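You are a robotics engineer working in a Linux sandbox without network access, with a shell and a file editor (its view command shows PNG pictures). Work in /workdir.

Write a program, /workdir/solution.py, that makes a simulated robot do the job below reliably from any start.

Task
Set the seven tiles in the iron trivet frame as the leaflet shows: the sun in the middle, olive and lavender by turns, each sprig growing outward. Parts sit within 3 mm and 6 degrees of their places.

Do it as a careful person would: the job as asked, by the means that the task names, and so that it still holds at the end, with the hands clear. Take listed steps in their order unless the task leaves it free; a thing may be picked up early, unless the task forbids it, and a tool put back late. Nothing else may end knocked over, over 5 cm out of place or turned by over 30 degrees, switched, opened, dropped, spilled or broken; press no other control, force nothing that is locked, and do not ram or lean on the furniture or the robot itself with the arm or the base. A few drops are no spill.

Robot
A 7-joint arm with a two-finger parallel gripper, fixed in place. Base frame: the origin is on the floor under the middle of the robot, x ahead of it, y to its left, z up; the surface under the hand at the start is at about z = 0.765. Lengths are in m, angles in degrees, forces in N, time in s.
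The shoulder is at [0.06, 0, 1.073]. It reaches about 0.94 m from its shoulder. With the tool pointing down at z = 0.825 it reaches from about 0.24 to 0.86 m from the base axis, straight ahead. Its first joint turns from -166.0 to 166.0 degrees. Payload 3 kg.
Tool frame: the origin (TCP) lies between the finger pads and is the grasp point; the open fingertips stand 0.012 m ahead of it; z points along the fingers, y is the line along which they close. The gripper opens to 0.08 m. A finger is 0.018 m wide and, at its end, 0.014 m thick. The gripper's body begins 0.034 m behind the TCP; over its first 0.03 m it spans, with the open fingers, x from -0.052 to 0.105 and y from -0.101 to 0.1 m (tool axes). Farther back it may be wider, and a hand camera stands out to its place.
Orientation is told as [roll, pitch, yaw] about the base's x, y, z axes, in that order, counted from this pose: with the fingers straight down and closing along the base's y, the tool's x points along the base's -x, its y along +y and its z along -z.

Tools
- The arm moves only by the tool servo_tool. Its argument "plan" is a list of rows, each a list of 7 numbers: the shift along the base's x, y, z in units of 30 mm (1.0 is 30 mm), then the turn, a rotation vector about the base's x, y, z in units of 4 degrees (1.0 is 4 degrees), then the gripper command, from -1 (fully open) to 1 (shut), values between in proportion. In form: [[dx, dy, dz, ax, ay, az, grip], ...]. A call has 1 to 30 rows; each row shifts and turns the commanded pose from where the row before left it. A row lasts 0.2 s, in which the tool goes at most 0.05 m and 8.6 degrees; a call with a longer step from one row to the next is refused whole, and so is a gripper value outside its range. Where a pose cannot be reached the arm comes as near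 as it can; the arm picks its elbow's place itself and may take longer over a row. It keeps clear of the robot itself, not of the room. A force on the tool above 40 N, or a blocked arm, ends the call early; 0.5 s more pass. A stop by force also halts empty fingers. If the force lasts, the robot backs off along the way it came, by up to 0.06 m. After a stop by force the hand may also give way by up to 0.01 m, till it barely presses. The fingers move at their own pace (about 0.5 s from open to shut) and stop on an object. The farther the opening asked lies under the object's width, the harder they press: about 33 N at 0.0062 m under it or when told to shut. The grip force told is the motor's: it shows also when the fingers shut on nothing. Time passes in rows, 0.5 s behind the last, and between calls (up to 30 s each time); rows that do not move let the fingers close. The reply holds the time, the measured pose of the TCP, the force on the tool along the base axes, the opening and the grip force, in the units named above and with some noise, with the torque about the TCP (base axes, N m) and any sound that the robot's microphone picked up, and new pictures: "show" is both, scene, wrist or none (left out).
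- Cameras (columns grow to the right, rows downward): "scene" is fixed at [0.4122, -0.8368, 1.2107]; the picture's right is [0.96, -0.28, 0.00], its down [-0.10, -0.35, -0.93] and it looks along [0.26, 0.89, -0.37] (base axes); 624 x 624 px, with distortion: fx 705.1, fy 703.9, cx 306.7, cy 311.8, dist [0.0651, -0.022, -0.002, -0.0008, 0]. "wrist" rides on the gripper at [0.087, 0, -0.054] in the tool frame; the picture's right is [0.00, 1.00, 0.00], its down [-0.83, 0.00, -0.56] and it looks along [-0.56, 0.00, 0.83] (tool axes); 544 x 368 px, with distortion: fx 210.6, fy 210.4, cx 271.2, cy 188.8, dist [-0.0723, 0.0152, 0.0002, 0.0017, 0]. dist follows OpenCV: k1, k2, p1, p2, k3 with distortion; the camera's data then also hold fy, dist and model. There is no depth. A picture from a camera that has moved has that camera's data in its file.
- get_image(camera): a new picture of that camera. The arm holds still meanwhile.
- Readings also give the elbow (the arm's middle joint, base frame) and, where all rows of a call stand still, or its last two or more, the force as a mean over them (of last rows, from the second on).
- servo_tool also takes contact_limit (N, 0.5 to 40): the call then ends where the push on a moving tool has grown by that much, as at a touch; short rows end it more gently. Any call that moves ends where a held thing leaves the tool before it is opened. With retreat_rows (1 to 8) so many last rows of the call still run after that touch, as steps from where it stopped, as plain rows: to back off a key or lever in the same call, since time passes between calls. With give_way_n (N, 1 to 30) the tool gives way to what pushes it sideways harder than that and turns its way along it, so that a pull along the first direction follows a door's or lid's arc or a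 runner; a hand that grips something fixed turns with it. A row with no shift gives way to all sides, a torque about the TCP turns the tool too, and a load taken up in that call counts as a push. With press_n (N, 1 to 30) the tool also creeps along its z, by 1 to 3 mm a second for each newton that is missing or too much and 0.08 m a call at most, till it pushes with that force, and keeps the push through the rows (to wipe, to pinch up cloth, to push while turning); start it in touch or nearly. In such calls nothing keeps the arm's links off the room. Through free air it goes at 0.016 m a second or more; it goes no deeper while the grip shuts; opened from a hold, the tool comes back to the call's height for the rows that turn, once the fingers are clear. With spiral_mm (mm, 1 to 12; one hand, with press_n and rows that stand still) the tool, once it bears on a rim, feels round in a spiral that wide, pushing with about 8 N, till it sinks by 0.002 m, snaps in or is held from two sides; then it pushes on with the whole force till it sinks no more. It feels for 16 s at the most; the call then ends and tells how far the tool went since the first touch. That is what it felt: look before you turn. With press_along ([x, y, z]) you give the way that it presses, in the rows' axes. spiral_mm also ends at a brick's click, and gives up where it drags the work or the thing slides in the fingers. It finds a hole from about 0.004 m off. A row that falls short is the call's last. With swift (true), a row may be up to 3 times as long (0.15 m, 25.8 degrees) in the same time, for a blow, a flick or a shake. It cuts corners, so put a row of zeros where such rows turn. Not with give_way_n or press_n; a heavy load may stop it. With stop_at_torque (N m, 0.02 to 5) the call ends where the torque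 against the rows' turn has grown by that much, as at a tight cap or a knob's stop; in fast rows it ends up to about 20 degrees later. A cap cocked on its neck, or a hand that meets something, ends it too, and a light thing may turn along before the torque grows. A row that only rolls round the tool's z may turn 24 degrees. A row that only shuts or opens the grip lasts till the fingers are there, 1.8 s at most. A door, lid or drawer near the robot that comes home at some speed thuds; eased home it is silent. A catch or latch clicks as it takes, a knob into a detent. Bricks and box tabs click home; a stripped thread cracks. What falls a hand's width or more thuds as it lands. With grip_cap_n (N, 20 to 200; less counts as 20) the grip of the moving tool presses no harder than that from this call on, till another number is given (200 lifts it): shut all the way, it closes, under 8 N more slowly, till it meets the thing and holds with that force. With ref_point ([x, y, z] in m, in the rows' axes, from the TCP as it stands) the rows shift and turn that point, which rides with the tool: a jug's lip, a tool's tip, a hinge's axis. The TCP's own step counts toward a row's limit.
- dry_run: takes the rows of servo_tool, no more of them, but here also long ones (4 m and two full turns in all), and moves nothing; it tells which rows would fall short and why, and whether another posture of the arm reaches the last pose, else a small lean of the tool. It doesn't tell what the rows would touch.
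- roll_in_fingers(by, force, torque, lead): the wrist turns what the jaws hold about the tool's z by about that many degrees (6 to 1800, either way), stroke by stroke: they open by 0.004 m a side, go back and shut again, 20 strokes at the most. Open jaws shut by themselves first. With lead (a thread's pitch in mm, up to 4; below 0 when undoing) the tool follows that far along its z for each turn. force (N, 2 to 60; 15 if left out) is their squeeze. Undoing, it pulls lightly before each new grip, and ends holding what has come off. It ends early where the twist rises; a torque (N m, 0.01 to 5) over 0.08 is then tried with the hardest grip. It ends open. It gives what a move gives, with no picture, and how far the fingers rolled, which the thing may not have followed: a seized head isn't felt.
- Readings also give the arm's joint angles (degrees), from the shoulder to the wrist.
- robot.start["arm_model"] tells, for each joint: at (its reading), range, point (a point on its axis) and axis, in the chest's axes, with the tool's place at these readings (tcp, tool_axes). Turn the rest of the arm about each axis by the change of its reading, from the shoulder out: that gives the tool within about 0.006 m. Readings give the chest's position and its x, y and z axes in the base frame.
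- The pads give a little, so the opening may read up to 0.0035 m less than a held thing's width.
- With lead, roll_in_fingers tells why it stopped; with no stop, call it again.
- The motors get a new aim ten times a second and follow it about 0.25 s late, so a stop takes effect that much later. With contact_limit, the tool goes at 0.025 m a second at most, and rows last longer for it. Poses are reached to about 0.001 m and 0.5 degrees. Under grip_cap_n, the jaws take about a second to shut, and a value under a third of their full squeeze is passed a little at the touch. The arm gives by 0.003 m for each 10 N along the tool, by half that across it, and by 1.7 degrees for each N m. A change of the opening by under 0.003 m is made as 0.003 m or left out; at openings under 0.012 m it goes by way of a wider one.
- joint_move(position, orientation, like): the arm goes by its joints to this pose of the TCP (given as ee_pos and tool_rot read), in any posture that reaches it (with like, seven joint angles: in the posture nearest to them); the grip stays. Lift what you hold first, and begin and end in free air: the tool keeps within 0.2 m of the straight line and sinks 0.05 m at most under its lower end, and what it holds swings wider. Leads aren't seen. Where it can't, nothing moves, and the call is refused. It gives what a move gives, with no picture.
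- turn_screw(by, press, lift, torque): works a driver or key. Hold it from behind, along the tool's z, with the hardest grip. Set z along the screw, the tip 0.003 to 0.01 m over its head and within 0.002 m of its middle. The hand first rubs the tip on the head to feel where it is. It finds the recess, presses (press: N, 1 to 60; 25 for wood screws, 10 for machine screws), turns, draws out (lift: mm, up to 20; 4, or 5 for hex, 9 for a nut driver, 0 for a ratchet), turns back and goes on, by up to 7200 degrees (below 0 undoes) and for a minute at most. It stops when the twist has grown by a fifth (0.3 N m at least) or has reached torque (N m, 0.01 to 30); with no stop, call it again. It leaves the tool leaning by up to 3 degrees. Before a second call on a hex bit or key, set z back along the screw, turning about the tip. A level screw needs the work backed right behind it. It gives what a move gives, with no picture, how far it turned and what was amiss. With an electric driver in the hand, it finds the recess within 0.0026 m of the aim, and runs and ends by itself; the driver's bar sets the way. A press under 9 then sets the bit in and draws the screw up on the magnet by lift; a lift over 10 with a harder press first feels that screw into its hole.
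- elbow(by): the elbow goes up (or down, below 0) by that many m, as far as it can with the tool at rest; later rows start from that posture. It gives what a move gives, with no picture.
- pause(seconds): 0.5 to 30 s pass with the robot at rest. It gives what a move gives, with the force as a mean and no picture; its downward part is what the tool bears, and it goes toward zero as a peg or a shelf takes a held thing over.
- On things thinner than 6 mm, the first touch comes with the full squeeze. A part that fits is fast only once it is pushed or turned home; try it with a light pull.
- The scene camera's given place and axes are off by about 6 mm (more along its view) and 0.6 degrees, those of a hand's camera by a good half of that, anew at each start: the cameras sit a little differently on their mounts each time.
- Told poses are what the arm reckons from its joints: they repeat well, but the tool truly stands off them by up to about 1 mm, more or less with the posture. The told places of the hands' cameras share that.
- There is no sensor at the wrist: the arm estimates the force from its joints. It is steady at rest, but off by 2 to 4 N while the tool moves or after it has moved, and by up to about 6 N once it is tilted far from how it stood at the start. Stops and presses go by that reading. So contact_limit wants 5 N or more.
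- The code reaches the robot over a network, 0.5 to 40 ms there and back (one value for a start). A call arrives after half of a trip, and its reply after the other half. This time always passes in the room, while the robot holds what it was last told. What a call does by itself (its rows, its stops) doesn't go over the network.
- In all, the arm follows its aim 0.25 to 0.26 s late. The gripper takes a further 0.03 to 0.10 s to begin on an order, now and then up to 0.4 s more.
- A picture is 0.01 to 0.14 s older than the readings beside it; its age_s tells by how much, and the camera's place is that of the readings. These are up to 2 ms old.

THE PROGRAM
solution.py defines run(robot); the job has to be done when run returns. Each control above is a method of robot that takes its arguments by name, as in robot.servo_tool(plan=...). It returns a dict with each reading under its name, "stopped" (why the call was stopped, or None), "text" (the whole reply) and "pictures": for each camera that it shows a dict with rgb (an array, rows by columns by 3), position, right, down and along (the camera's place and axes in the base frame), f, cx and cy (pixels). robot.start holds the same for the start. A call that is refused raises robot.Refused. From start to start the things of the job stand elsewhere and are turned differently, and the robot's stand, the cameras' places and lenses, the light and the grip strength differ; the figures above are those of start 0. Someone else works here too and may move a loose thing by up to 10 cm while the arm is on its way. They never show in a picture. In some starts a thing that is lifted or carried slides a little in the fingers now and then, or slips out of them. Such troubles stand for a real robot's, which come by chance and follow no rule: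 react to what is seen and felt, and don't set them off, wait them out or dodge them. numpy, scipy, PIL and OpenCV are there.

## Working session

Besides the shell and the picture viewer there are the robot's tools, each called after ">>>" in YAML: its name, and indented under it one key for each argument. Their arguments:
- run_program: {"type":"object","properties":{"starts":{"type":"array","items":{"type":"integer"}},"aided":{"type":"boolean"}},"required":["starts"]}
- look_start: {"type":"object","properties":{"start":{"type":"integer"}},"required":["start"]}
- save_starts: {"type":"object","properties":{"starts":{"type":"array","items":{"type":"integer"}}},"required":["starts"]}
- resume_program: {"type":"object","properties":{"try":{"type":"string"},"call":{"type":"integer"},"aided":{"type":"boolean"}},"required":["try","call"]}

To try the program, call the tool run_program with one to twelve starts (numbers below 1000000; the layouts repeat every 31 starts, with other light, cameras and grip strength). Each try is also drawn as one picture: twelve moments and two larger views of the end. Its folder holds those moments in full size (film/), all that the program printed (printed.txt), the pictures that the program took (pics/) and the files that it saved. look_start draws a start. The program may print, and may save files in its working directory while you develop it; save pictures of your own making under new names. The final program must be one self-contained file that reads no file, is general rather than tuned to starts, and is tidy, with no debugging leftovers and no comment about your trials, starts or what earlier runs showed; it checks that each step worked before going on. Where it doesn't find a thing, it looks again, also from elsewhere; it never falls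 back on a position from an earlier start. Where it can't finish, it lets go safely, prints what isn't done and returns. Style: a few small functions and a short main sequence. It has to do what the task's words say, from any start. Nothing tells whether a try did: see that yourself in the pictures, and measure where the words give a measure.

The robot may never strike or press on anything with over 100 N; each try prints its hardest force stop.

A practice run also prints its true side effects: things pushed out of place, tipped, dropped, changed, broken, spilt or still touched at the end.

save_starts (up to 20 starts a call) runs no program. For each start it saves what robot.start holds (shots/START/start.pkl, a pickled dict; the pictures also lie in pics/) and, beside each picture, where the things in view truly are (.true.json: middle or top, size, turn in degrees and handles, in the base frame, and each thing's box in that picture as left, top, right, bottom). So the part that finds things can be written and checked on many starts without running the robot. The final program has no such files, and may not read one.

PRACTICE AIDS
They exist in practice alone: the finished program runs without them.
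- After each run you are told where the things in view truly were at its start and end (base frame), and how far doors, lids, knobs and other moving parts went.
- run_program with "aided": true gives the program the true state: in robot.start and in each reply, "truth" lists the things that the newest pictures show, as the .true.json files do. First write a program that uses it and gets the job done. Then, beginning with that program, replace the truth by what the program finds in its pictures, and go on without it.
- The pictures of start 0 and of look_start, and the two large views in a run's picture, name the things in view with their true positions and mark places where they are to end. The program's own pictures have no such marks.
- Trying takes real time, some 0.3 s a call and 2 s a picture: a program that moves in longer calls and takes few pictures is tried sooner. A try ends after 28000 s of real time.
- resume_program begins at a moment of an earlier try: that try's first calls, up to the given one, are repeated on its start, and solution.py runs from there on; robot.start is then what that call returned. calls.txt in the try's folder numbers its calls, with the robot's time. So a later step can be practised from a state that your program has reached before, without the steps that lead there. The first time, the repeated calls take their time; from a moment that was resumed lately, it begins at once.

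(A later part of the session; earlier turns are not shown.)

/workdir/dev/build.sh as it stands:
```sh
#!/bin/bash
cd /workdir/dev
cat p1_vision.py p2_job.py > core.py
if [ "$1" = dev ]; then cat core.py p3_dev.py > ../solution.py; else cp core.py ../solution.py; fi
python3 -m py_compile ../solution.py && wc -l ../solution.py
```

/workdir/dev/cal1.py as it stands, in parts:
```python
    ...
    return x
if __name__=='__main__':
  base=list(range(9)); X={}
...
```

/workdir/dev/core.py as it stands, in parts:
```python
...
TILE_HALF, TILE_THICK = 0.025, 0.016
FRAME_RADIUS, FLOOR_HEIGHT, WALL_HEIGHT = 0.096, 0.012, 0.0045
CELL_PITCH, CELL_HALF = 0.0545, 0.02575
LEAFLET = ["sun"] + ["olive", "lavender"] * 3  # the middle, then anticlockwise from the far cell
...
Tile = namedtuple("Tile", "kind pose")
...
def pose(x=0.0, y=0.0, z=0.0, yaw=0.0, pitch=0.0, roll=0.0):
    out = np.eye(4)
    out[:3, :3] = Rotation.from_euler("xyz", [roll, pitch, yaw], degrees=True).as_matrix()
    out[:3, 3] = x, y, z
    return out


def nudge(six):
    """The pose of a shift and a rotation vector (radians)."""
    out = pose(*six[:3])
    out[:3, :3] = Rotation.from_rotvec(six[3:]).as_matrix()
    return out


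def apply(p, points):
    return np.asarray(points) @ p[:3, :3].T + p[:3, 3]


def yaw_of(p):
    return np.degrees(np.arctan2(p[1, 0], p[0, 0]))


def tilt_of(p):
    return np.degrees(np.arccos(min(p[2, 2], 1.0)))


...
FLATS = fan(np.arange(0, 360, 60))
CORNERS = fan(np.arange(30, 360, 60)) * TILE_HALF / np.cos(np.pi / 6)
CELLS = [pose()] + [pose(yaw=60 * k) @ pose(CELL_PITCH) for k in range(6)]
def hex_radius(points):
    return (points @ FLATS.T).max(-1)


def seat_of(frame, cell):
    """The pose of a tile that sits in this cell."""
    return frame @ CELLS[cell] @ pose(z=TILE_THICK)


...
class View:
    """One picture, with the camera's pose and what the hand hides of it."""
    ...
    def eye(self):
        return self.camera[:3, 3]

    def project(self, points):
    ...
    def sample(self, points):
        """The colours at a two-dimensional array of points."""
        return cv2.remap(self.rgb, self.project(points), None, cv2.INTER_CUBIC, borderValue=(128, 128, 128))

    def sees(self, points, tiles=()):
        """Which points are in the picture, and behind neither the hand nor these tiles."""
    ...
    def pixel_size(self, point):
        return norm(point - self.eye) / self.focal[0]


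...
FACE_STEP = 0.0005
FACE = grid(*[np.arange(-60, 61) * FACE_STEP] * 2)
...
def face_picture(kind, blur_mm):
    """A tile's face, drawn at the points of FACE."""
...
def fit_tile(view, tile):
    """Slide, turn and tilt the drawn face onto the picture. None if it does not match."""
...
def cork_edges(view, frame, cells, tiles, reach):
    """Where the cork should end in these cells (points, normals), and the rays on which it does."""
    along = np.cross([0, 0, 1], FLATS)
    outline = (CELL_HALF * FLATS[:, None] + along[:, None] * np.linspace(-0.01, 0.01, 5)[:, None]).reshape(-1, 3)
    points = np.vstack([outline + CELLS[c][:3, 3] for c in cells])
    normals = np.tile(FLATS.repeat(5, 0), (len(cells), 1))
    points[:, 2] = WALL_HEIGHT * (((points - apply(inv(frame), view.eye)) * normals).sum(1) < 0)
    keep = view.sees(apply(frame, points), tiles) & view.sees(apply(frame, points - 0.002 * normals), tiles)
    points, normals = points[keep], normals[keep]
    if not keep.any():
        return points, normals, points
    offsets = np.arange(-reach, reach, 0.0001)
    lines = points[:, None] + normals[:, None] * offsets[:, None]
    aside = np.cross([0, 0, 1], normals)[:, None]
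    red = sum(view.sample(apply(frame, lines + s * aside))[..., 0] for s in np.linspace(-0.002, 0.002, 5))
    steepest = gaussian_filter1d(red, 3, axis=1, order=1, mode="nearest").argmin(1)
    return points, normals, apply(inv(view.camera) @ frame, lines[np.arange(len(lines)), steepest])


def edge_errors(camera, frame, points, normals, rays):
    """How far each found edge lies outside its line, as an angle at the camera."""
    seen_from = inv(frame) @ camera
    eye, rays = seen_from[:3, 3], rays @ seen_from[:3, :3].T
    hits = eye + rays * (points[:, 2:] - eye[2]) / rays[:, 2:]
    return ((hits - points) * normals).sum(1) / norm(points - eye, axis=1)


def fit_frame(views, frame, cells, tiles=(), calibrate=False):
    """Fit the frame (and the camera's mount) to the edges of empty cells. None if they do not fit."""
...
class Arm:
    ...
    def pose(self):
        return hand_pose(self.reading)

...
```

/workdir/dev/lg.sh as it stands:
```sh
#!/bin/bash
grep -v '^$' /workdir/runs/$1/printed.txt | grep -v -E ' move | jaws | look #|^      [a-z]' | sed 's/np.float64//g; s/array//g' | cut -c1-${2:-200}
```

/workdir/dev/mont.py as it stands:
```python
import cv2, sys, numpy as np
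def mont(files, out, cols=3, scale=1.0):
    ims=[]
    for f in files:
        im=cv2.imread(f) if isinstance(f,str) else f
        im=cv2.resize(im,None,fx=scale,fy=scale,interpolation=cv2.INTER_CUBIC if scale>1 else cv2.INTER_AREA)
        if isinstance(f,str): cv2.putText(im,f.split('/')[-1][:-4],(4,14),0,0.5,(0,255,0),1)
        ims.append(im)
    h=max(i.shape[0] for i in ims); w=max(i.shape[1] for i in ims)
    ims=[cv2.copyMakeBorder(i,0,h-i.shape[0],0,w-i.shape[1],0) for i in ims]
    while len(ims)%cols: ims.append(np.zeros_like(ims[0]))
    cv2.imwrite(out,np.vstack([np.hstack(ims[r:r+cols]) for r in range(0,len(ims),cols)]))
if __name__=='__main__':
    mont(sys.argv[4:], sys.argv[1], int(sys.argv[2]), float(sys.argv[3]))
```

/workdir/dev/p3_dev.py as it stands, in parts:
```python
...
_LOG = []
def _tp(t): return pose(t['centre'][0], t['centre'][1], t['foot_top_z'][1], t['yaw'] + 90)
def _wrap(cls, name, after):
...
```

```bash
cd /workdir; dev/lg.sh 008_start21 170 | grep -v -E 'SITS|REFIND|SURVEY'; dev/lg.sh 008_start14 170 | grep -v -E 'SITS|REFIND|SURVEY'
```

```text
PREP None [397.1 550.5 777.1   0.    0.   44.2] [-5.5 -1.8 -3.6  0.1  0.4  0.1] ((0.9540816326530612), [199, 210, 196, 202])
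GRIP 0 (([528.6, 443.3, 787.4,  -0.8,   0.1,  54.1]), ([ 0.,  0.,  4.,  0.,  0., 30.]))
HOLD [  0.1   1.   -3.7   0.2   0.2 -29.8] [90.4 60.7] truth sun d=[-0.4  1.  -0. ] dyaw 0.5 tilt 0
AIM 0 [397.2 550.6 777.1   0.    0.   44.3] ((1.0), [30])
HOLD [ -0.2   0.8  -4.    0.3   0.3 -29.8] [90.4 66.6] truth sun d=[-0.6  1.3 -0.9] dyaw 1.1 tilt 0
set tile 1 of 7 (sun)
GRIP 1 (([244.4, 648.4, 788.4,   0.7,   0.3,  94.5]), ([ 0.,  0.,  4.,  0.,  0., 30.]))
HOLD [ -0.9   1.   -7.2   0.6  -0.4 -29.5] [93.6 72.8] truth oli d=[-0.2 -0.6 -0.9] dyaw 0.1 tilt 1
AIM 1 [397.4 550.1 777.1   0.    0.   44.1] ((0.8666666666666667), [30])
HOLD [ -0.8   0.9  -7.2   0.6  -0.4 -29.4] [93.6 78.6] truth oli d=[-0.9 -0.3  0.1] dyaw 0.3 tilt 1
set tile 2 of 7 (olive)
GRIP 2 (([282. , 744.6, 791.2,  -0.1,  -0.3,   3.8]), ([ 0.,  0.,  4.,  0.,  0., 30.]))
HOLD [  0.6   0.5  -8.1  -0.4   2.  -29.2] [93.7 84.9] truth lav d=[-0.5 -0.5 -0. ] dyaw 1.0 tilt 2
AIM 2 [397.4 550.4 777.1   0.    0.   44.2] ((0.9333333333333333), [30])
HOLD [  0.9   0.3  -8.4  -0.4   1.8 -29.4] [93.9 88.9] truth lav d=[-0.5 -0.3 -0.3] dyaw 1.0 tilt 1
set tile 3 of 7 (lavender)
GRIP 3 (([589.3, 404.2, 788.5,  -0.2,  -0.4, 130.7]), ([   0.,    0.,    4.,    0.,    0., -150.]))
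HOLD [  0.2   1.2  -7.8   0.2  -1.1 150.5] [94.8 78.6] truth oli d=[-0.   0.7 -0.2] dyaw 0.4 tilt 1
AIM 3 [397.2 551.1 777.1   0.    0.   44.2] ((0.9666666666666667), [30])
HOLD [ -0.3   1.2  -7.9   0.3  -1.1 150.4] [94.6 78.5] truth oli d=[-1.2  1.1 -0. ] dyaw 0.2 tilt 0
set tile 4 of 7 (olive)
GRIP 4 (([378.7, 794.4, 789.8,   0.2,  -1. ,  35.9]), ([ -3.2,  -1.9,   6.2,   0. , -18. ,  30. ]))
AIM 4 [396.8 550.5 777.1   0.    0.   44.2] ((1.0), [90])
trying again: the tile needs another grip
HOLD [  1.6   0.   -7.   -9.2  15.5 -31.3] [53.8 54.3] truth lav d=[0.8 0.5 0. ] dyaw 0.6 tilt 0
GRIP 4 (([510.9, 357.3, 790.7,   0.1,   0.4, -25.6]), ([   0.,    0.,    4.,    0.,    0., -150.]))
HOLD [ -0.3   0.6  -3.6   0.   -0.3 150.2] [91.9 72.3] truth lav d=[-0.4  0.9 -0.1] dyaw 0.6 tilt 0
AIM 4 [396.8 551.  777.1   0.    0.   44.3] ((0.8333333333333334), [30])
HOLD [ -0.6   0.7  -3.4   0.   -0.4 150.2] [91.7 74.7] truth lav d=[-1.   0.1 -0.2] dyaw 0.2 tilt 1
set tile 5 of 7 (lavender)
GRIP 5 (([645.5, 514.6, 788.8,   0.3,   0.6,  -8.8]), ([ 0.,  0.,  4.,  0.,  0., 30.]))
HOLD [  0.   0.  -4.   0.   0. -30.] [35.  37.6] truth oli d=[ 0.4 -0.5  0.1] dyaw 0.3 tilt 0
AIM 5 [396.6 550.6 777.1   0.    0.   44.2] ((1.0), [30])
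HOLD [  0.   0.  -4.   0.   0. -30.] [31.3 37.3] truth oli d=[ 0.   0.  -0.3] dyaw 0.2 tilt 0
set tile 6 of 7 (olive)
GRIP 6 (([248.2, 414.1, 780.2,   3.4,   1.7,  34. ]), ([ 0.,  0.,  9.,  0.,  0., 90.]))
HOLD [  0.1   1.   -9.3   0.3  -0.1 -89.9] [92.8 81.7] truth lav d=[-0.7  1.3 -0.2] dyaw -0.1 tilt 0
AIM 6 [397.  550.4 777.1   0.    0.   44. ] ((0.8333333333333334), [30])
HOLD [ -0.6   1.4  -8.9   0.3   0.  -89.9] [93.3 87.4] truth lav d=[-0.5  1.2 -0.5] dyaw 0.1 tilt 0
set tile 7 of 7 (lavender)
all seven tiles are set
PREP None [667.1  58.8 777.    0.    0.    0.2] [ 1.4  3.7  0.6 -0.3  0.4 -0.4] ((0.9489795918367347), [192, 210, 196, 198])
GRIP 0 (([ 685.5, -111.7,  786.4,   -0.8,    0.6,    8.9]), ([ 0.,  0.,  4.,  0.,  0., 30.]))
HOLD [  1.4   0.6  -4.2   0.2   0.1 -29.8] [92.2 65.1] truth sun d=[-0.3 -0.6 -1. ] dyaw 0.7 tilt 0
AIM 0 [667.3  58.6 777.    0.    0.    0.3] ((1.0), [30])
HOLD [  0.7   0.9  -4.2   0.3   0.2 -29.8] [91.9 59.1] truth sun d=[-1.3 -0.3 -1.4] dyaw 0.2 tilt 1
set tile 1 of 7 (sun)
GRIP 1 (([630.1, 235.4, 786.9,   0.4,   0.3,  49.2]), ([ 0.,  0.,  4.,  0.,  0., 30.]))
HOLD [ -0.8   0.9  -4.3   0.2   0.2 -29.8] [93.8 72.7] truth oli d=[-1.3 -1.3 -0.3] dyaw 0.3 tilt 1
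AIM 1 [667.   58.3 777.    0.    0.    0.2] ((0.8333333333333334), [30])
HOLD [ -0.8   0.7  -4.2   0.2   0.3 -29.9] [93.7 71.2] truth oli d=[-0.9 -1.  -0.1] dyaw 0.3 tilt 0
set tile 2 of 7 (olive)
GRIP 2 (([ 614.2, -162. ,  788.9,   -0.4,    0.8,  -71. ]), ([ 0.,  0.,  4.,  0.,  0., 30.]))
HOLD [  0.8   1.1  -4.1   0.    0.6 -30.2] [95.4 78.4] truth lav d=[-1.2 -1.2 -0.2] dyaw 0.9 tilt 0
AIM 2 [667.4  58.3 777.    0.    0.    0.1] ((1.0), [30])
HOLD [  0.9   0.9  -3.9  -0.    0.6 -30.2] [95.4 72.2] truth lav d=[-1.6 -0.9 -0.2] dyaw 1.0 tilt 1
set tile 3 of 7 (lavender)
GRIP 3 (([ 754.8, -169.4,  786.1,    0.1,   -0.3,  114.2]), ([   0.,    0.,    4.,    0.,    0., -150.]))
HOLD [ -0.   -0.1  -3.4   0.3  -0.7 150.2] [95.4 71.8] truth oli d=[-1.4 -0.4 -0.3] dyaw 0.5 tilt 0
AIM 3 [667.7  58.6 777.    0.    0.    0.4] ((0.9333333333333333), [30])
HOLD [ -0.    0.2  -3.6   0.3  -0.7 150.2] [95.  72.6] truth oli d=[-1.3 -0.3 -0.3] dyaw 0.4 tilt 0
set tile 4 of 7 (olive)
GRIP 4 (([726. , 278.4, 787.8,   0.6,  -0.2, -40.9]), ([   0.,    0.,    4.,    0.,    0., -150.]))
HOLD [ -1.8   0.5  -4.1  -0.2  -0.9 150.3] [93.6 81.5] truth lav d=[-1.2 -0.7  0. ] dyaw 0.6 tilt 0
AIM 4 [667.1  58.9 777.    0.    0.    0.3] ((0.7666666666666667), [30])
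HOLD [ -1.5   0.5  -4.   -0.3  -0.8 150.4] [93.8 75.8] truth lav d=[-1.2 -0.8 -0.1] dyaw 0.3 tilt 1
set tile 5 of 7 (lavender)
GRIP 5 (([ 826.5, -117.4,  785.7,   -0.4,   -0.1,   24.2]), ([ 0.,  0.,  4.,  0.,  0., 30.]))
HOLD [  0.   0.  -4.   0.   0. -30.] [39.8 42. ] truth oli d=[-0.3 -0.9 -0.3] dyaw 0.5 tilt 0
AIM 5 [666.9  58.9 777.    0.    0.    0.4] ((1.0), [30])
HOLD [  0.   0.  -4.   0.   0. -30.] [39. 42.] truth oli d=[ 0.1 -1.  -0.4] dyaw 0.5 tilt 0
set tile 6 of 7 (olive)
GRIP 6 (([ 814.3,  224.4,  795.7,   -1. ,   -0.3, -106. ]), ([-0. , -1.3,  9.9,  0. , -6. , 90. ]))
trying again: the lavender tile is not to be made out from here
GRIP 6 (([ 819.3,  228.4,  789.2,   -0.1,   -0.1, -106.2]), ([  1.1,  -0.6,   9.9,   0. ,  -6. , 150. ]))
HOLD [   0.9    1.   -10.1   -2.9   -5.6 -149.6] [94.5 73.8] truth lav d=[-1.6 -1.2 -0.1] dyaw 0.1 tilt 0
AIM 6 [666.9  58.9 777.    0.    0.   -0.1] ((0.7), [30])
trying again: the cell is not where it was
HOLD [   0.9    0.9  -10.2   -2.9   -5.6 -149.6] [94.5 71.9] truth lav d=[-1.6 -1.2 -0.1] dyaw 0.1 tilt 0
GRIP 6 (([454.7,  54.9, 779.1,   1.4,   0.7, -57.4]), ([ 0.,  0.,  9.,  0.,  0., 90.]))
AIM 6 [666.6  60.5 777.    0.    0.    0.3] ((1.0), [16])
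trying again: the tile slipped from the fingers
GRIP 6 (([510.9,  54.7, 779.6,   1.8,   1.8, -57.4]), ([ 0.,  0.,  9.,  0.,  0., 90.]))
HOLD [ -0.2   1.   -9.2  -0.    0.3 -89.8] [94.3 70.6] truth lav d=[-0.5 -0.5 -1.3] dyaw -0.1 tilt 1
AIM 6 [666.9  58.7 777.    0.    0.    0.1] ((0.8333333333333334), [30])
HOLD [ -0.1   1.   -9.3  -0.1   0.4 -89.7] [94.1 75. ] truth lav d=[-0.7 -0.3 -0.8] dyaw -0.0 tilt 0
set tile 7 of 7 (lavender)
all seven tiles are set
```

```bash
cd /workdir/dev; cat > ovl.py <<'E'
import pickle,sys,cv2,numpy as np
from core import *
from mont import mont
def load(run): return pickle.load(open(f'/workdir/runs/{run}/log.pkl','rb'))
def bgr(rd): return cv2.cvtColor(rd['pictures']['wrist']['rgb'],cv2.COLOR_RGB2BGR)
def big(view,s=3): return cv2.resize(cv2.cvtColor(view.rgb.astype(np.uint8),cv2.COLOR_RGB2BGR),None,fx=s,fy=s,interpolation=cv2.INTER_CUBIC)
def dots(im,view,pts,col,s=3,r=2):
    for u,v in view.project(pts).reshape(-1,2): cv2.circle(im,(int(round((u+.5)*s-.5)),int(round((v+.5)*s-.5))),r,col,-1)
E
cat > t4.py <<'E'
from ovl import *
L=load('008_start23')
fr=pose(.4321,.5142,.7774,43.4)
ims=[]
for i in (40,45,55):
    rd=L[i]; v=View(rd,'wrist',rd['mount'])
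    tiles=[Tile(LEAFLET[c],seat_of(fr,c)) for c in range(5)]+[Tile(rd['hold'][0],v.hand@rd['hold'][1])]
    p,n,r=cork_edges(v,fr,[5],tiles,0.002)
    im=big(v)
    dots(im,v,apply(fr,p),(0,255,0)); dots(im,v,apply(v.camera,r),(0,0,255))
    print(i,np.round(edge_errors(v.camera,fr,p,n,r)/0.0015,1).reshape(-1,5))
    ims.append(im[:900,400:1250])
mont(ims,'/workdir/pics/a.png',2,0.9)
E
python3 t4.py
```

```text
40 [[  3.1   4.3   3.1   4.2   3.5]
 [  1.2   1.7   1.1   1.7   0.6]
 [ -2.2  -1.7  -2.3  -2.3  -1.7]
 [ -3.   -3.   -3.1  -3.7  -3.8]
 [ -9.5  -6.9  -6.3  -3.5  -9.9]
 [-10.6  -9.8  -9.7  -8.9 -10.8]]
45 [[  4.1   4.1   4.6   4.    3.9]
 [  2.2   2.2   2.2   2.2   1.6]
 [ -2.2  -2.2  -1.6  -1.7  -1.7]
 [ -3.4  -4.   -4.1  -4.1  -4.7]
 [ -9.4  -7.   -9.   -8.4  -9.7]
 [ -9.1  -9.7  -9.6 -10.2  -8.2]]
55 [[ 2.8  3.5  2.9  3.   3. ]
 [ 3.2  3.2  3.2  3.2  3.3]
 [-0.7  0.  -0.6 -0.6  0. ]
 [-3.  -2.4 -2.9 -2.9 -2.8]
 [-1.7 -1.7 -1.7 -1.7 -2.2]
 [ 0.5  0.6  0.6  1.1  1.1]]
```

View /workdir/pics/a.png

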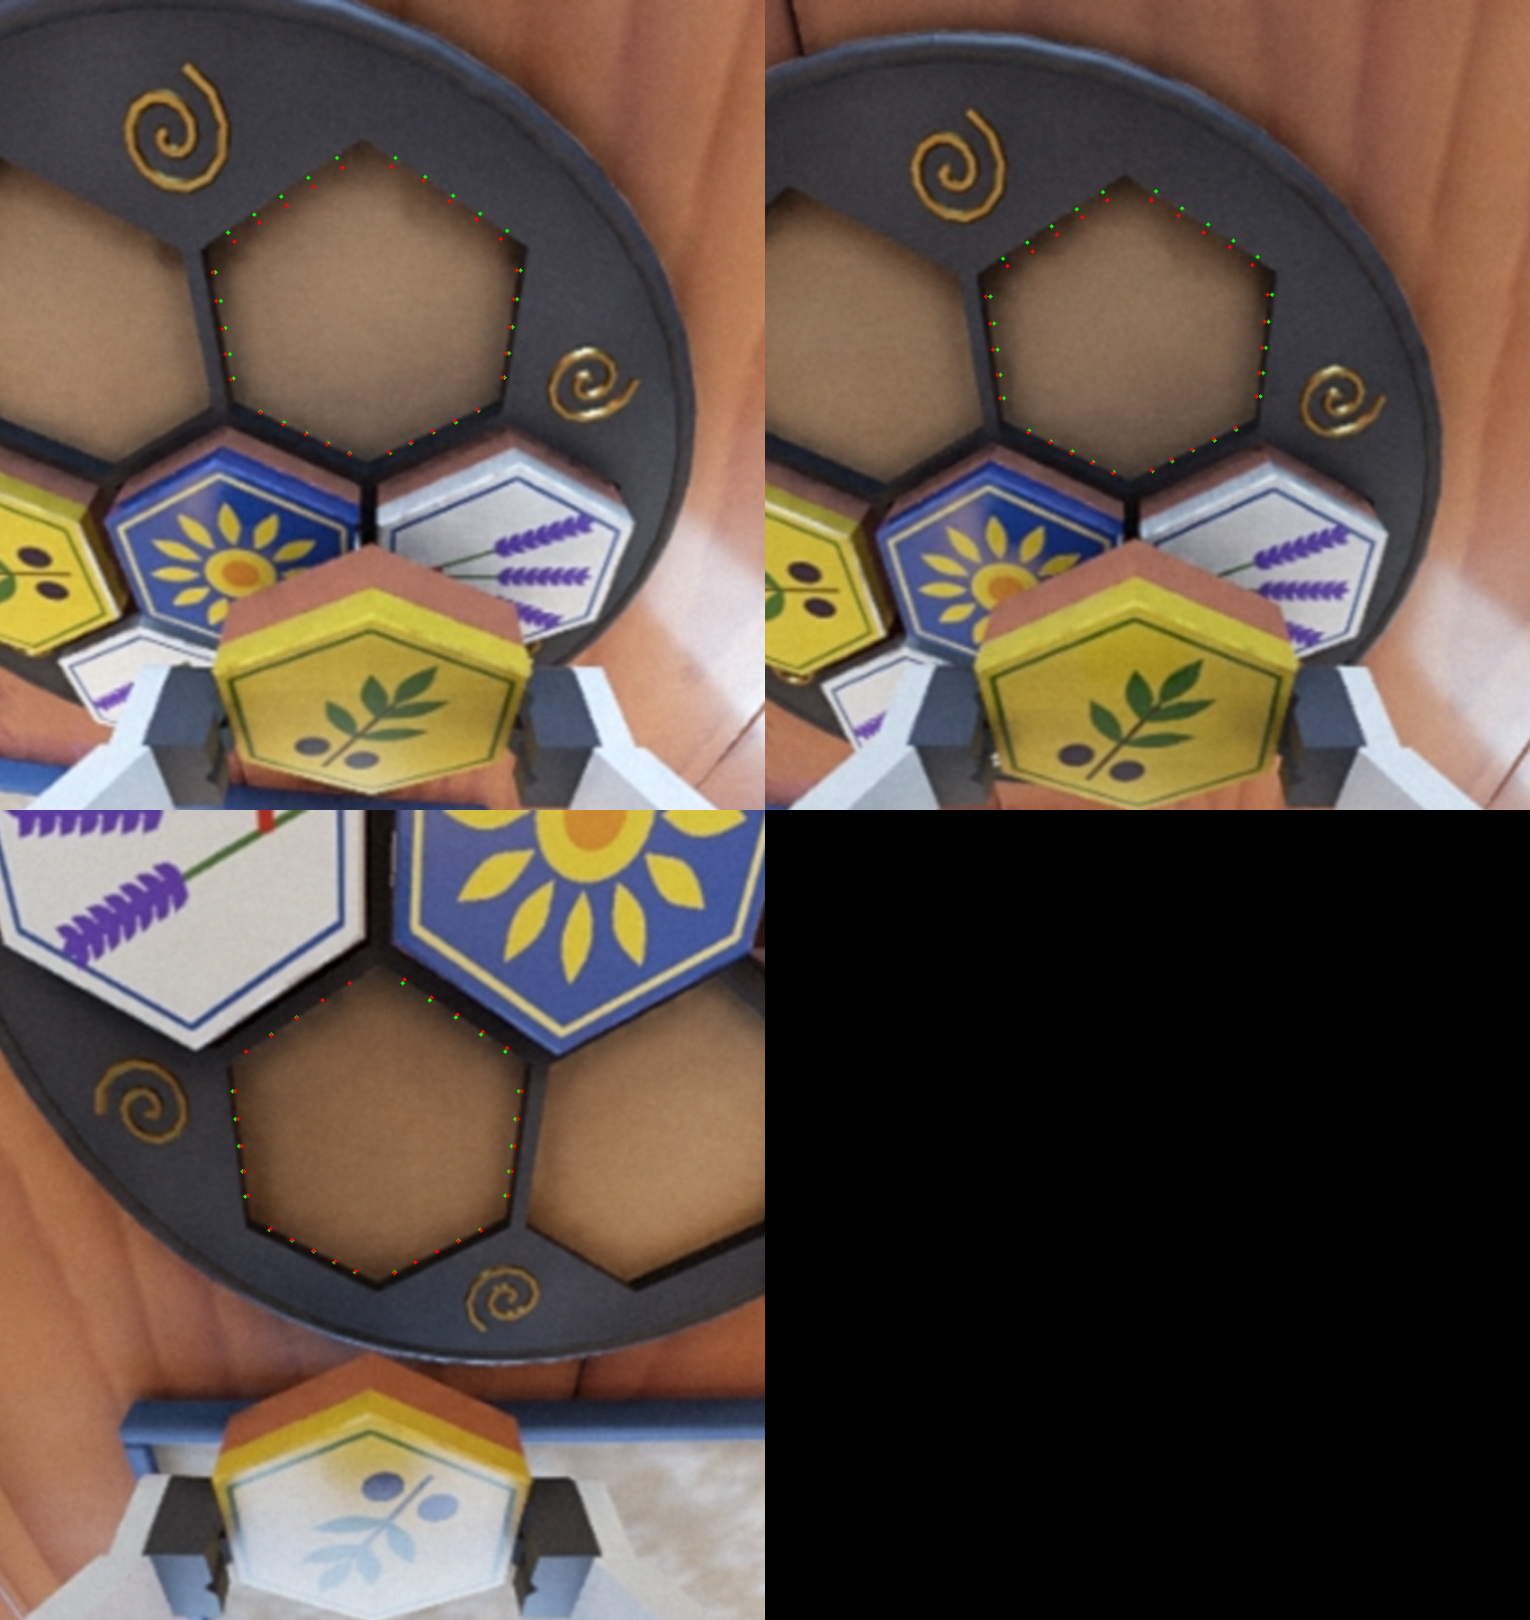

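```bash
cd /workdir/dev; cat > t5.py <<'E'
from ovl import *
import core, re
from scipy.ndimage import gaussian_filter1d
FEAT=[1,0,0]
def cork_edges2(view, frame, cells, tiles, reach):
    along = np.cross([0, 0, 1], FLATS)
    outline = (CELL_HALF * FLATS[:, None] + along[:, None] * np.linspace(-0.01, 0.01, 5)[:, None]).reshape(-1, 3)
    points = np.vstack([outline + CELLS[c][:3, 3] for c in cells])
    normals = np.tile(FLATS.repeat(5, 0), (len(cells), 1))
    points[:, 2] = WALL_HEIGHT * (((points - apply(inv(frame), view.eye)) * normals).sum(1) < 0)
    keep = view.sees(apply(frame, points), tiles) & view.sees(apply(frame, points - 0.002 * normals), tiles)
    points, normals = points[keep], normals[keep]
    if not keep.any():
        return points, normals, points
    offsets = np.arange(-reach, reach, 0.0001)
    lines = points[:, None] + normals[:, None] * offsets[:, None]
    aside = np.cross([0, 0, 1], normals)[:, None]
    rgb = sum(view.sample(apply(frame, lines + s * aside)) for s in np.linspace(-0.002, 0.002, 5))/5
    red = FEAT(rgb)
    steepest = gaussian_filter1d(red, 3, axis=1, order=1, mode="nearest").argmin(1)
    return points, normals, apply(inv(view.camera) @ frame, lines[np.arange(len(lines)), steepest])
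core.cork_edges=cork_edges2
def aims(run):
    out=[]; look=None
    for l in open(f'/workdir/runs/{run}/printed.txt'):
        m=re.search(r'look #(\d+)',l)
        if m: look=int(m[1])
        m=re.match(r'AIM (\d) \[(.*?)\]',l)
        if m and prev.startswith('HOLD'): out.append((look,int(m[1]),np.array(m[2].split(),float)))
        if l.strip(): prev=l
    return out
feats={'R':lambda c:c[...,0],'R-B':lambda c:c[...,0]-c[...,2],'R-.7B':lambda c:c[...,0]-.7*c[...,2],
 'nR-B':lambda c:(c[...,0]-c[...,2])/(c[...,0]+c[...,2]+40),'lin':lambda c:c[...,0]**2-c[...,2]**2}
if __name__=='__main__':
  for run in ['007_start0','008_start23','008_start21','008_start14']:
    L=load(run); print(run)
    for name,FEAT in feats.items():
        res=[]
        for i,cell,f in aims(run):
            rd=L[i]; v=View(rd,'wrist',rd['mount']); fr=pose(*f[:3]/1e3,f[5])
            tiles=[Tile(LEAFLET[c],seat_of(fr,c)) for c in range(cell)]+[Tile(rd['hold'][0],v.hand@rd['hold'][1])]
            r=fit_frame([v],fr,[cell],tiles)
            at=r[0] if r else fr
            p,n,ray=cork_edges2(v,at,[cell],tiles,0.002)
            e=edge_errors(v.camera,at,p,n,ray)*norm(p-apply(inv(at),v.eye),axis=1)*1e3
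            top=p[:,2]>0
            c=(at@CELLS[cell])[:2,3]-(pose(0,0,0,f[5])@CELLS[cell])[:2,3]
            res.append([core.fit_frame.last[0],np.sqrt(np.mean(e**2)),e[top].mean() if top.any() else 0,e[~top].mean(),*(at[:2,3]*1e3),yaw_of(at)])
        res=np.array(res)
        print('  %-6s share min %.2f rms %.2f (max %.2f) top %.2f floor %.2f  sd xy %.2f %.2f yaw %.2f'%(name,res[:,0].min(),res[:,1].mean(),res[:,1].max(),res[:,2].mean(),res[:,3].mean(),*res[:,4:].std(0)))
E
python3 t5.py
```

```text
007_start0
  R      share min 0.77 rms 0.28 (max 0.67) top -0.18 floor 0.03  sd xy 0.22 0.22 yaw 0.17
  R-B    share min 0.93 rms 0.22 (max 0.28) top 0.05 floor 0.19  sd xy 0.24 0.18 yaw 0.10
  R-.7B  share min 0.97 rms 0.11 (max 0.18) top 0.03 floor 0.07  sd xy 0.22 0.16 yaw 0.08
  nR-B   share min 0.23 rms 0.80 (max 1.04) top 0.25 floor 0.90  sd xy 0.25 0.22 yaw 0.18
  lin    share min 1.00 rms 0.16 (max 0.22) top -0.11 floor -0.16  sd xy 0.14 0.15 yaw 0.11
008_start23
  R      share min 0.63 rms 0.45 (max 1.18) top -0.27 floor 0.11  sd xy 0.73 0.53 yaw 0.14
  R-B    share min 0.67 rms 0.28 (max 0.59) top 0.04 floor 0.16  sd xy 0.35 0.31 yaw 0.18
  R-.7B  share min 0.90 rms 0.13 (max 0.26) top -0.05 floor 0.02  sd xy 0.39 0.28 yaw 0.14
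  nR-B   share min 0.37 rms 0.82 (max 1.35) top -0.17 floor 0.80  sd xy 0.73 0.54 yaw 0.14
  lin    share min 0.97 rms 0.16 (max 0.31) top -0.09 floor -0.13  sd xy 0.45 0.29 yaw 0.08
008_start21
  R      share min 0.83 rms 0.25 (max 0.55) top -0.22 floor -0.02  sd xy 0.27 0.31 yaw 0.08
  R-B    share min 0.87 rms 0.18 (max 0.36) top -0.00 floor 0.10  sd xy 0.31 0.34 yaw 0.13
  R-.7B  share min 0.93 rms 0.12 (max 0.23) top -0.06 floor 0.01  sd xy 0.27 0.28 yaw 0.07
  nR-B   share min 0.33 rms 0.66 (max 0.83) top 0.18 floor 0.73  sd xy 0.28 0.33 yaw 0.10
  lin    share min 0.93 rms 0.17 (max 0.26) top -0.12 floor -0.11  sd xy 0.25 0.37 yaw 0.11
008_start14
  R      share min 0.70 rms 0.38 (max 0.79) top -0.43 floor -0.02  sd xy 0.28 0.25 yaw 0.17
  R-B    share min 0.90 rms 0.22 (max 0.28) top -0.03 floor 0.11  sd xy 0.27 0.19 yaw 0.13
  R-.7B  share min 0.90 rms 0.14 (max 0.21) top -0.09 floor 0.01  sd xy 0.23 0.20 yaw 0.08
  nR-B   share min 0.27 rms 0.70 (max 0.95) top 0.10 floor 0.75  sd xy 0.27 0.23 yaw 0.16
  lin    share min 0.93 rms 0.20 (max 0.50) top -0.14 floor -0.14  sd xy 1.18 0.65 yaw 0.12
```

```bash
cd /workdir/dev; python3 - <<'E'
s=open('p1_vision.py').read()
s=s.replace("""    red = sum(view.sample(apply(frame, lines + s * aside))[..., 0] for s in np.linspace(-0.002, 0.002, 5))
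    steepest = gaussian_filter1d(red, 3,""","""    brown = sum(view.sample(apply(frame, lines + s * aside)) @ [1, 0, -0.7] for s in np.linspace(-0.002, 0.002, 5))
    steepest = gaussian_filter1d(brown, 3,""")
open('p1_vision.py','w').write(s)
E
./build.sh dev
cat > t6.py <<'E'
from ovl import *
import core, re, time
def detail1(image, mask, blur_mm):
    weight = np.float32(mask)
    if image.ndim==3: weight=weight[...,None].repeat(image.shape[2],-1)
    fine, mean = (cv2.GaussianBlur(image * weight, None, mm / 0.5) / (cv2.GaussianBlur(weight, None, mm / 0.5) + 1e-6)
                  for mm in (blur_mm, 3 + 2 * blur_mm))
    return fine - mean
def make(W):
  W=np.float32(W)
  def fit(view, tile):
    at = tile.pose
    pixel = view.pixel_size(at[:3, 3])
    drawn = face_picture(tile.kind, round(max(0.2, 750 * pixel), 1)) @ W
    face = hex_radius(FACE) < TILE_HALF - max(0.001, 1.5 * pixel)
    for blur in [2.5] * 3 + [1.5] * 2 + [0.8] * 2 + [0.3] * 3 * int(pixel < 0.001):
        points = apply(at, FACE)
        mask = face & view.sees(points)
        if mask.sum() < 0.6 * face.sum() or tilt_of(at) > 45:
            return None,0
        model = detail1(drawn, mask, blur)
        seen = detail1(view.sample(points)@W, mask, blur)[mask].ravel()
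        ray = FACE - apply(inv(at), view.eye)
        dy, dx = np.gradient(drawn, FACE_STEP)
        slope = np.stack([dx, dy, -(dx * ray[..., 0] + dy * ray[..., 1]) / ray[..., 2]], -1)
        motions = np.concatenate([slope, np.cross(FACE, slope)], -1).astype(np.float32)
        free = [0, 1, 5] if blur > 2 else list(range(6))
        terms = [model, detail1(cv2.Laplacian(drawn, -1), mask, blur)] + [detail1(-motions[..., k], mask, blur) for k in free]
        terms = np.column_stack([t[mask].ravel() for t in terms])
        gain, _, *step = solution = np.linalg.lstsq(terms, seen, rcond=None)[0]
        if not gain > 0.05:
            return None,0
        at = at @ nudge(np.eye(6)[:, free] @ step / max(gain, 0.7 * seen.std() / terms[:, 0].std()))
    match = np.corrcoef(terms[:, :2] @ solution[:2], seen)[0, 1]
    return Tile(tile.kind, at),match
  return fit
def old(view,tile):
    core.fit_tile.last=(0,0)
    r=core.fit_tile(view,tile); return r,core.fit_tile.last[0]
def _tp(t): return pose(t['centre'][0], t['centre'][1], t['foot_top_z'][1], t['yaw'] + 90)
def cases(run):
    L=load(run)
    for i,rd in enumerate(L):
        v=View(rd,'wrist',rd['mount'])
        for t in rd.get('truth',[]):
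            if t['name'].endswith(' tile') and t['tilt']<3:
                p=_tp(t); d=norm(p[:3,3]-v.eye)
                if v.sees(apply(p,CORNERS)).all() or (rd['hold'] and norm(p[:3,3]-v.hand[:3,3])<0.02):
                    yield i,v,Tile(t['name'].split()[0],p),d
if __name__=='__main__':
  C=[(run,)+c for run in ['007_start0','008_start23','008_start21','008_start14'] for c in cases(run)]
  rng=np.random.default_rng(0)
  near=[c for c in C if c[4]<0.2]; far=[c for c in C if 0.2<=c[4]<0.5]
  near=[near[k] for k in rng.permutation(len(near))[:150]]; far=[far[k] for k in rng.permutation(len(far))[:100]]
  print(len(near),len(far))
  for name,f in {'old':old,'R':make([1,0,0]),'RG':make([.5,.5,0]),'R.7G':make([.7,.3,0])}.items():
    for S in (near,far):
        rng=np.random.default_rng(1); out=[]; t0=time.time()
        for run,i,v,t,d in S:
            g=t.pose@pose(*rng.normal(0,0.0015,3),rng.normal(0,3))
            r,m=f(v,Tile(t.kind,g))
            if r and m>0.7:
                e=inv(t.pose)@r.pose; out.append([m,*(r.pose[:3,3]-t.pose[:3,3])*1e3,yaw_of(e),tilt_of(e)])
        o=np.array(out)
        print(name,'ok %d/%d'%(len(o),len(S)),'match p5 %.2f med %.2f'%tuple(np.percentile(o[:,0],[5,50])),'rms',np.sqrt((o[:,1:]**2).mean(0)).round(2),'max',abs(o[:,1:]).max(0).round(1),'t %.3f'%((time.time()-t0)/len(S)))
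E
python3 t6.py
```

```text
839 ../solution.py
150 100
old ok 128/150 match p5 0.88 med 0.95 rms [1.13 0.71 0.72 0.41 0.68] max [3.  1.6 1.8 1.3 2.7] t 0.248
old ok 90/100 match p5 0.88 med 0.95 rms [2.23 2.11 2.25 0.43 1.92] max [ 8.7  8.1  9.3  1.  11.7] t 0.175
R ok 131/150 match p5 0.85 med 0.97 rms [1.15 0.71 0.71 0.41 0.72] max [3.5 1.7 1.9 1.3 2.8] t 0.142
R ok 94/100 match p5 0.95 med 0.98 rms [2.31 2.17 2.34 0.45 1.9 ] max [ 9.8  8.1  9.3  1.  10.5] t 0.103
RG ok 130/150 match p5 0.88 med 0.98 rms [1.22 0.9  1.03 0.41 0.84] max [5.4 6.4 8.4 1.3 5.3] t 0.148
RG ok 94/100 match p5 0.96 med 0.99 rms [2.24 2.16 2.31 0.43 1.85] max [ 8.3  8.3  9.6  0.9 11.4] t 0.111
R.7G ok 131/150 match p5 0.86 med 0.98 rms [1.13 0.72 0.71 0.42 0.74] max [3.  1.7 1.8 1.3 2.9] t 0.177
R.7G ok 94/100 match p5 0.96 med 0.98 rms [2.26 2.16 2.3  0.44 1.86] max [ 8.8  8.2  9.5  0.9 11.1] t 0.132
```

```bash
cd /workdir/dev; cat > t7.py <<'E'
from t6 import *
C=[(run,)+c for run in ['007_start0','008_start23','008_start21','008_start14'] for c in cases(run)]
near=[c for c in C if c[4]<0.2]
f=make([1,0,0]); ims=[]
rng=np.random.default_rng(1)
for run,i,v,t,d in near:
    g=t.pose@pose(*rng.normal(0,0.0015,3),rng.normal(0,3))
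    r,m=f(v,Tile(t.kind,g))
    if m<0.88:
        im=v.sample(apply(t.pose,FACE)).clip(0,255).astype(np.uint8)[...,::-1].copy()
        seen=v.sees(apply(t.pose,FACE))
        im[~seen]=im[~seen]//2
        cv2.putText(im,'%s %d %.2f'%(run[9:],i,m),(0,10),0,0.4,(0,0,255),1)
        ims.append(im)
print(len(near),len(ims))
mont(ims[:108],'/workdir/pics/a.png',12,1.0)
E
python3 t7.py
```

```text
312 55
```

View /workdir/pics/a.png

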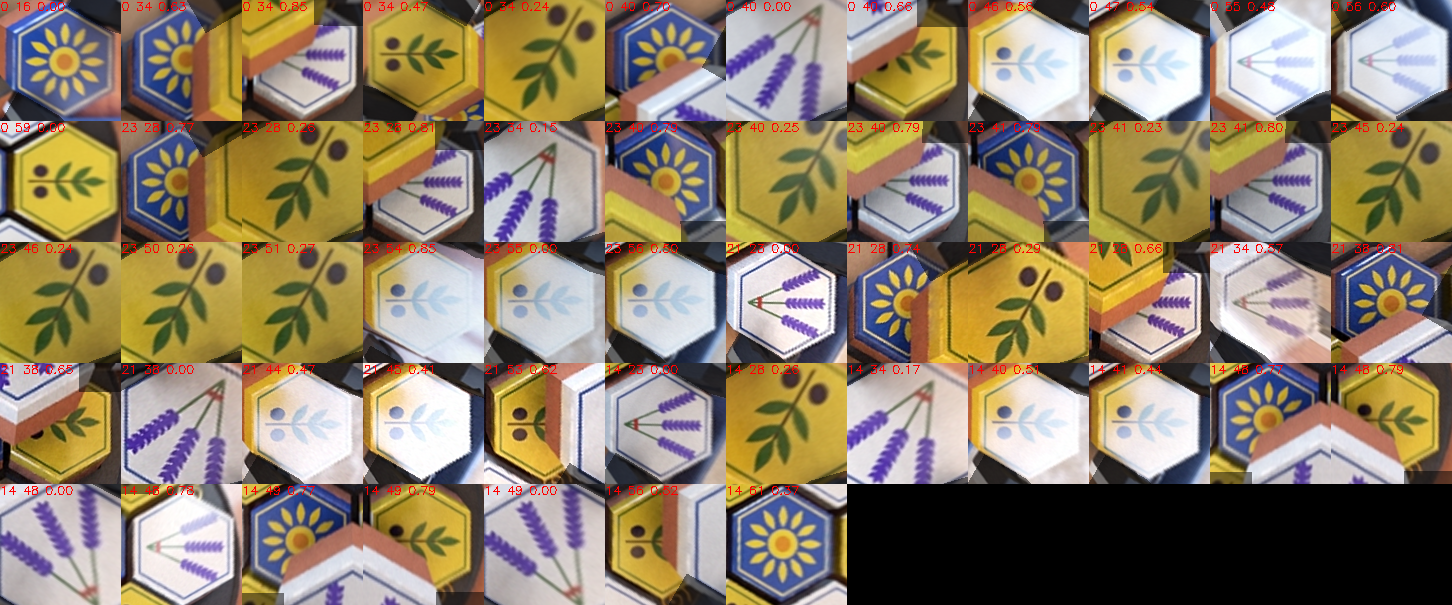

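```bash
cd /workdir/dev; cat > t8.py <<'E'
from t6 import *
def smooth(image, mask, mm):
    weight = np.float32(mask)
    return cv2.GaussianBlur(image * weight, None, mm / 0.5) / (cv2.GaussianBlur(weight, None, mm / 0.5) + 1e-6)
def make2(W,sig=4,margin=0.001,eps=0.1):
  W=np.float32(W)
  def fit(view, tile):
    at = tile.pose
    pixel = view.pixel_size(at[:3, 3])
    drawn = face_picture(tile.kind, round(max(0.2, 750 * pixel), 1)) @ W
    face = hex_radius(FACE) < TILE_HALF - max(margin, 1.5 * pixel)
    for blur in [2.5] * 3 + [1.5] * 2 + [0.8] * 2 + [0.3] * 3 * int(pixel < 0.001):
        points = apply(at, FACE)
        mask = face & view.sees(points)
        if mask.sum() < 0.6 * face.sum() or tilt_of(at) > 45:
            return None,0
        model = detail1(drawn, mask, blur)
        seen = detail1(view.sample(points)@W, mask, blur)
        def level(d): return np.sqrt(smooth(d*d,mask,sig+blur)+eps**2*np.mean(d[mask]**2))
        seen=(seen*level(model)/level(seen))[mask]
        ray = FACE - apply(inv(at), view.eye)
        dy, dx = np.gradient(drawn, FACE_STEP)
        slope = np.stack([dx, dy, -(dx * ray[..., 0] + dy * ray[..., 1]) / ray[..., 2]], -1)
        motions = np.concatenate([slope, np.cross(FACE, slope)], -1).astype(np.float32)
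        free = [0, 1, 5] if blur > 2 else list(range(6))
        terms = [model, detail1(cv2.Laplacian(drawn, -1), mask, blur)] + [detail1(-motions[..., k], mask, blur) for k in free]
        terms = np.column_stack([t[mask].ravel() for t in terms])
        gain, _, *step = solution = np.linalg.lstsq(terms, seen, rcond=None)[0]
        at = at @ nudge(np.eye(6)[:, free] @ step / max(gain, 0.7))
    match = np.corrcoef(terms[:, :2] @ solution[:2], seen)[0, 1]
    return Tile(tile.kind, at),match
  return fit
def allcases(runs):
    C=[]
    for run in runs:
        L=load(run)
        for c in cases(run):
            i,v,t,d=c; rd=L[i]
            held=rd['hold'] and norm(t.pose[:3,3]-v.hand[:3,3])<0.02
            if held or not rd['hold']: C.append((run,)+c+(bool(held),))
    return C
def glare(c):
    im=c[2].sample(apply(c[3].pose,FACE))[40:80,40:80]
    return np.percentile(im.min(-1),8)>110
if __name__=='__main__':
  C=allcases(['007_start0','008_start23','008_start21','008_start14'])
  rng=np.random.default_rng(0)
  gl=[c for c in C if c[4]<0.2 and glare(c)]*3
  near=[c for c in C if c[4]<0.2 and not glare(c)]; far=[c for c in C if 0.2<=c[4]<0.5]
  near=[near[k] for k in rng.permutation(len(near))[:100]]; far=[far[k] for k in rng.permutation(len(far))[:70]]
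  print(len(gl),len(near),len(far))
  for name,f in {'R':make([1,0,0]),'R4':make2([1,0,0]),'R3':make2([1,0,0],2.5),'R4m':make2([1,0,0],4,0.002),'RG4':make2([.6,.4,0]),'RG4m':make2([.6,.4,0],4,0.0016)}.items():
    for S in (gl,near,far):
        rng=np.random.default_rng(1); out=[]; t0=time.time()
        for run,i,v,t,d,h in S:
            g=t.pose@pose(*rng.normal(0,0.0012,3),rng.normal(0,3))
            r,m=f(v,Tile(t.kind,g))
            if r and m>0.7:
                e=inv(t.pose)@r.pose; out.append([m,*(r.pose[:3,3]-t.pose[:3,3])*1e3,yaw_of(e),tilt_of(e)])
        o=np.array(out).reshape(-1,6)
        if len(o): print(name,'ok %d/%d'%(len(o),len(S)),'match p5 %.2f med %.2f'%tuple(np.percentile(o[:,0],[5,50])),'rms',np.sqrt((o[:,1:]**2).mean(0)).round(2),'max',abs(o[:,1:]).max(0).round(1),'t %.3f'%((time.time()-t0)/len(S)))
E
python3 t8.py
```

```text
45 100 70
R ok 16/45 match p5 0.77 med 0.88 rms [1.2  0.78 0.91 0.47 0.92] max [1.7 2.4 1.4 0.9 1.9] t 0.160
R ok 99/100 match p5 0.95 med 0.97 rms [1.1  0.7  0.71 0.43 0.76] max [3.  1.4 1.9 1.2 3.8] t 0.164
R ok 66/70 match p5 0.93 med 0.98 rms [2.42 2.64 2.37 0.58 1.15] max [10.5  6.3  9.   2.2  3.5] t 0.120
R4 ok 44/45 match p5 0.84 med 0.95 rms [1.18 0.73 1.15 0.57 1.1 ] max [1.9 2.2 2.4 1.1 3.5] t 0.175
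R4 ok 99/100 match p5 0.96 med 0.98 rms [1.13 0.68 0.7  0.42 0.66] max [3.  1.4 1.9 1.  1.8] t 0.179
R4 ok 67/70 match p5 0.94 med 0.98 rms [2.47 2.77 2.52 0.55 1.  ] max [9.8 7.  8.1 1.8 2.6] t 0.132
R3 ok 44/45 match p5 0.85 med 0.95 rms [1.18 0.7  1.14 0.57 0.86] max [1.9 1.8 2.4 1.1 2.2] t 0.176
R3 ok 99/100 match p5 0.96 med 0.98 rms [1.13 0.68 0.7  0.42 0.66] max [3.  1.4 1.9 1.  1.8] t 0.173
R3 ok 67/70 match p5 0.94 med 0.98 rms [2.48 2.78 2.55 0.54 0.98] max [9.7 7.2 8.3 1.8 2.6] t 0.129
R4m ok 44/45 match p5 0.89 med 0.97 rms [1.17 0.54 0.98 0.49 0.48] max [1.9 1.8 2.2 0.9 0.8] t 0.178
R4m ok 100/100 match p5 0.96 med 0.98 rms [1.12 0.7  0.71 0.42 0.65] max [2.9 1.5 1.9 1.  1.8] t 0.178
R4m ok 67/70 match p5 0.94 med 0.98 rms [2.48 2.77 2.53 0.54 0.96] max [9.8 7.  8.1 1.8 2.6] t 0.126
RG4 ok 44/45 match p5 0.83 med 0.94 rms [1.19 0.77 1.2  0.56 1.21] max [1.9 1.9 2.4 1.1 3.4] t 0.175
RG4 ok 100/100 match p5 0.96 med 0.98 rms [1.12 0.69 0.71 0.43 0.75] max [3.  1.4 1.9 1.1 3.5] t 0.176
RG4 ok 67/70 match p5 0.95 med 0.99 rms [2.39 2.68 2.35 0.54 0.9 ] max [8.9 7.  7.7 1.8 2.6] t 0.129
RG4m ok 45/45 match p5 0.89 med 0.96 rms [1.27 0.91 1.09 0.56 0.92] max [3.3 4.4 2.3 1.1 3.3] t 0.175
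RG4m ok 100/100 match p5 0.96 med 0.98 rms [1.12 0.69 0.71 0.42 0.67] max [2.9 1.4 1.9 1.  1.8] t 0.178
RG4m ok 67/70 match p5 0.95 med 0.99 rms [2.38 2.68 2.35 0.54 0.91] max [8.9 7.  7.7 1.8 2.6] t 0.129
```

```bash
cd /workdir/dev; cat > t9.py <<'E'
from t8 import *
C=allcases(['007_start0','008_start23','008_start21','008_start14'])
rng=np.random.default_rng(0)
f=make2([1,0,0],3,0.002)
for lo,hi in ((0,0.2),(0.2,0.35),(0.35,0.6)):
    S=[c for c in C if lo<=c[4]<hi]
    S=[S[k] for k in rng.permutation(len(S))[:25]]
    W={}
    for run,i,v,t,d,h in S:
        for kind in ('sun','olive','lavender'):
            for turn in ((0,30) if kind=='sun' else (0,60,120,180)):
                r,m=f(v,Tile(kind,t.pose@pose(yaw=turn)))
                key='right' if (kind==t.kind and turn==0) else ('turn '+kind if kind==t.kind else t.kind+' as '+kind)
                W.setdefault(key,[]).append(m)
    print(lo,hi,{k:(round(min(v),2),round(max(v),2)) for k,v in W.items()})
E
python3 t9.py | sed 's/np.float64//g'
```

```text
0 0.2 {'olive as sun': ((0.05), (0.2)), 'right': ((0.96), (1.0)), 'turn olive': ((0.17), (0.38)), 'olive as lavender': ((0.15), (0.48)), 'lavender as sun': ((0.04), (0.13)), 'lavender as olive': ((0.09), (0.39)), 'turn lavender': ((0.14), (0.46)), 'turn sun': ((0.8), (0.86)), 'sun as olive': ((0.07), (0.33)), 'sun as lavender': ((0.04), (0.19))}
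0.2 0.35 {'lavender as sun': ((0.0), (0.2)), 'lavender as olive': (0, (0.48)), 'right': ((0.94), (0.99)), 'turn lavender': (0, (0.42)), 'olive as sun': ((0.05), (0.25)), 'turn olive': (0, (0.48)), 'olive as lavender': (0, (0.41)), 'turn sun': ((0.85), (0.89)), 'sun as olive': ((0.12), (0.34)), 'sun as lavender': ((0.04), (0.2))}
0.35 0.6 {'olive as sun': ((0.02), (0.36)), 'right': ((0.43), (0.99)), 'turn olive': (0, (0.57)), 'olive as lavender': ((0.05), (0.62)), 'lavender as sun': ((0.04), (0.34)), 'lavender as olive': ((0.17), (0.52)), 'turn lavender': ((0.18), (0.39)), 'turn sun': ((0.86), (0.87)), 'sun as olive': ((0.15), (0.37)), 'sun as lavender': ((0.06), (0.19))}
```

```bash
cd /workdir/dev; cat > t10.py <<'E'
import json,glob,numpy as np
np.set_printoptions(precision=2,suppress=True,linewidth=200)
rel={}
for s in range(31):
    T={}
    for cam in ('scene','wrist'):
        for t in json.load(open(f'/workdir/shots/{s}/pics/000_{cam}.true.json'))['things']:
            if 'centre' in t: T[(t['name'],tuple(t['centre']))]=t
    f=[t for t in T.values() if 'frame' in t['name']][0]
    a=np.radians(f['yaw']+90); R=np.array([[np.cos(a),np.sin(a)],[-np.sin(a),np.cos(a)]])
    c=np.array(f['centre'][:2])
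    rel.setdefault('base',[]).append([*(R@-c),0,np.hypot(*c),0])
    for t in T.values():
        if not t['name'].endswith(' tile'):
            p=np.array(t['centre'][:2])
            rel.setdefault(t['name'],[]).append([*(R@(p-c)),t['foot_top_z'][1],np.hypot(*(p-[0.06,0])),max(t['size'][:2])])
for k,v in rel.items():
    v=np.array(v); print(k,len(v),'min',v.min(0),'max',v.max(0))
E
python3 t10.py; python3 - <<'E'
import pickle
for s in range(0,31,3):
    d=pickle.load(open(f'/workdir/shots/{s}/start.pkl','rb')); print(s,d['ee_pos'],d['tool_rot'],d['arm_model'].keys() if s==0 else '', d.get('chest_position',''))
E
```

```text
base 31 min [-0.69 -0.12  0.    0.62  0.  ] max [-0.61  0.1   0.    0.69  0.  ]
iron trivet frame 31 min [0.   0.   0.78 0.56 0.19] max [0.   0.   0.78 0.65 0.19]
painted tile tray 25 min [ 0.04 -0.2   0.78  0.62  0.3 ] max [0.08 0.23 0.78 0.78 0.3 ]
flower bunch 2 min [0.13 0.53 1.27 0.88 0.32] max [0.13 0.53 1.27 0.91 0.32]
0 [0.3607, -0.3249, 1.1136] [0.1, -0.2, -0.1] dict_keys(['at', 'range', 'point', 'axis', 'slides', 'tcp', 'tool_axes']) 
3 [0.4477, 0.3085, 1.0195] [0.0, 0.0, -0.1]  
6 [0.3525, -0.3328, 1.0422] [0.1, 0.0, 0.0]  
9 [0.512, 0.2217, 1.0729] [-0.1, 0.1, -0.1]  
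12 [0.3996, 0.1817, 1.1051] [0.0, 0.0, 0.0]  
15 [0.4035, 0.3138, 1.0424] [0.0, 0.0, 0.0]  
18 [0.3695, 0.2048, 1.086] [0.1, -0.1, -0.2]  
21 [0.0362, 0.4777, 1.0418] [0.0, 0.0, 0.0]  
24 [0.1814, 0.3442, 1.1004] [0.0, 0.0, 0.0]  
27 [0.3394, -0.2296, 1.0851] [0.1, 0.0, -0.2]  
30 [0.3692, 0.3152, 1.0425] [0.1, -0.1, -0.1]  
```

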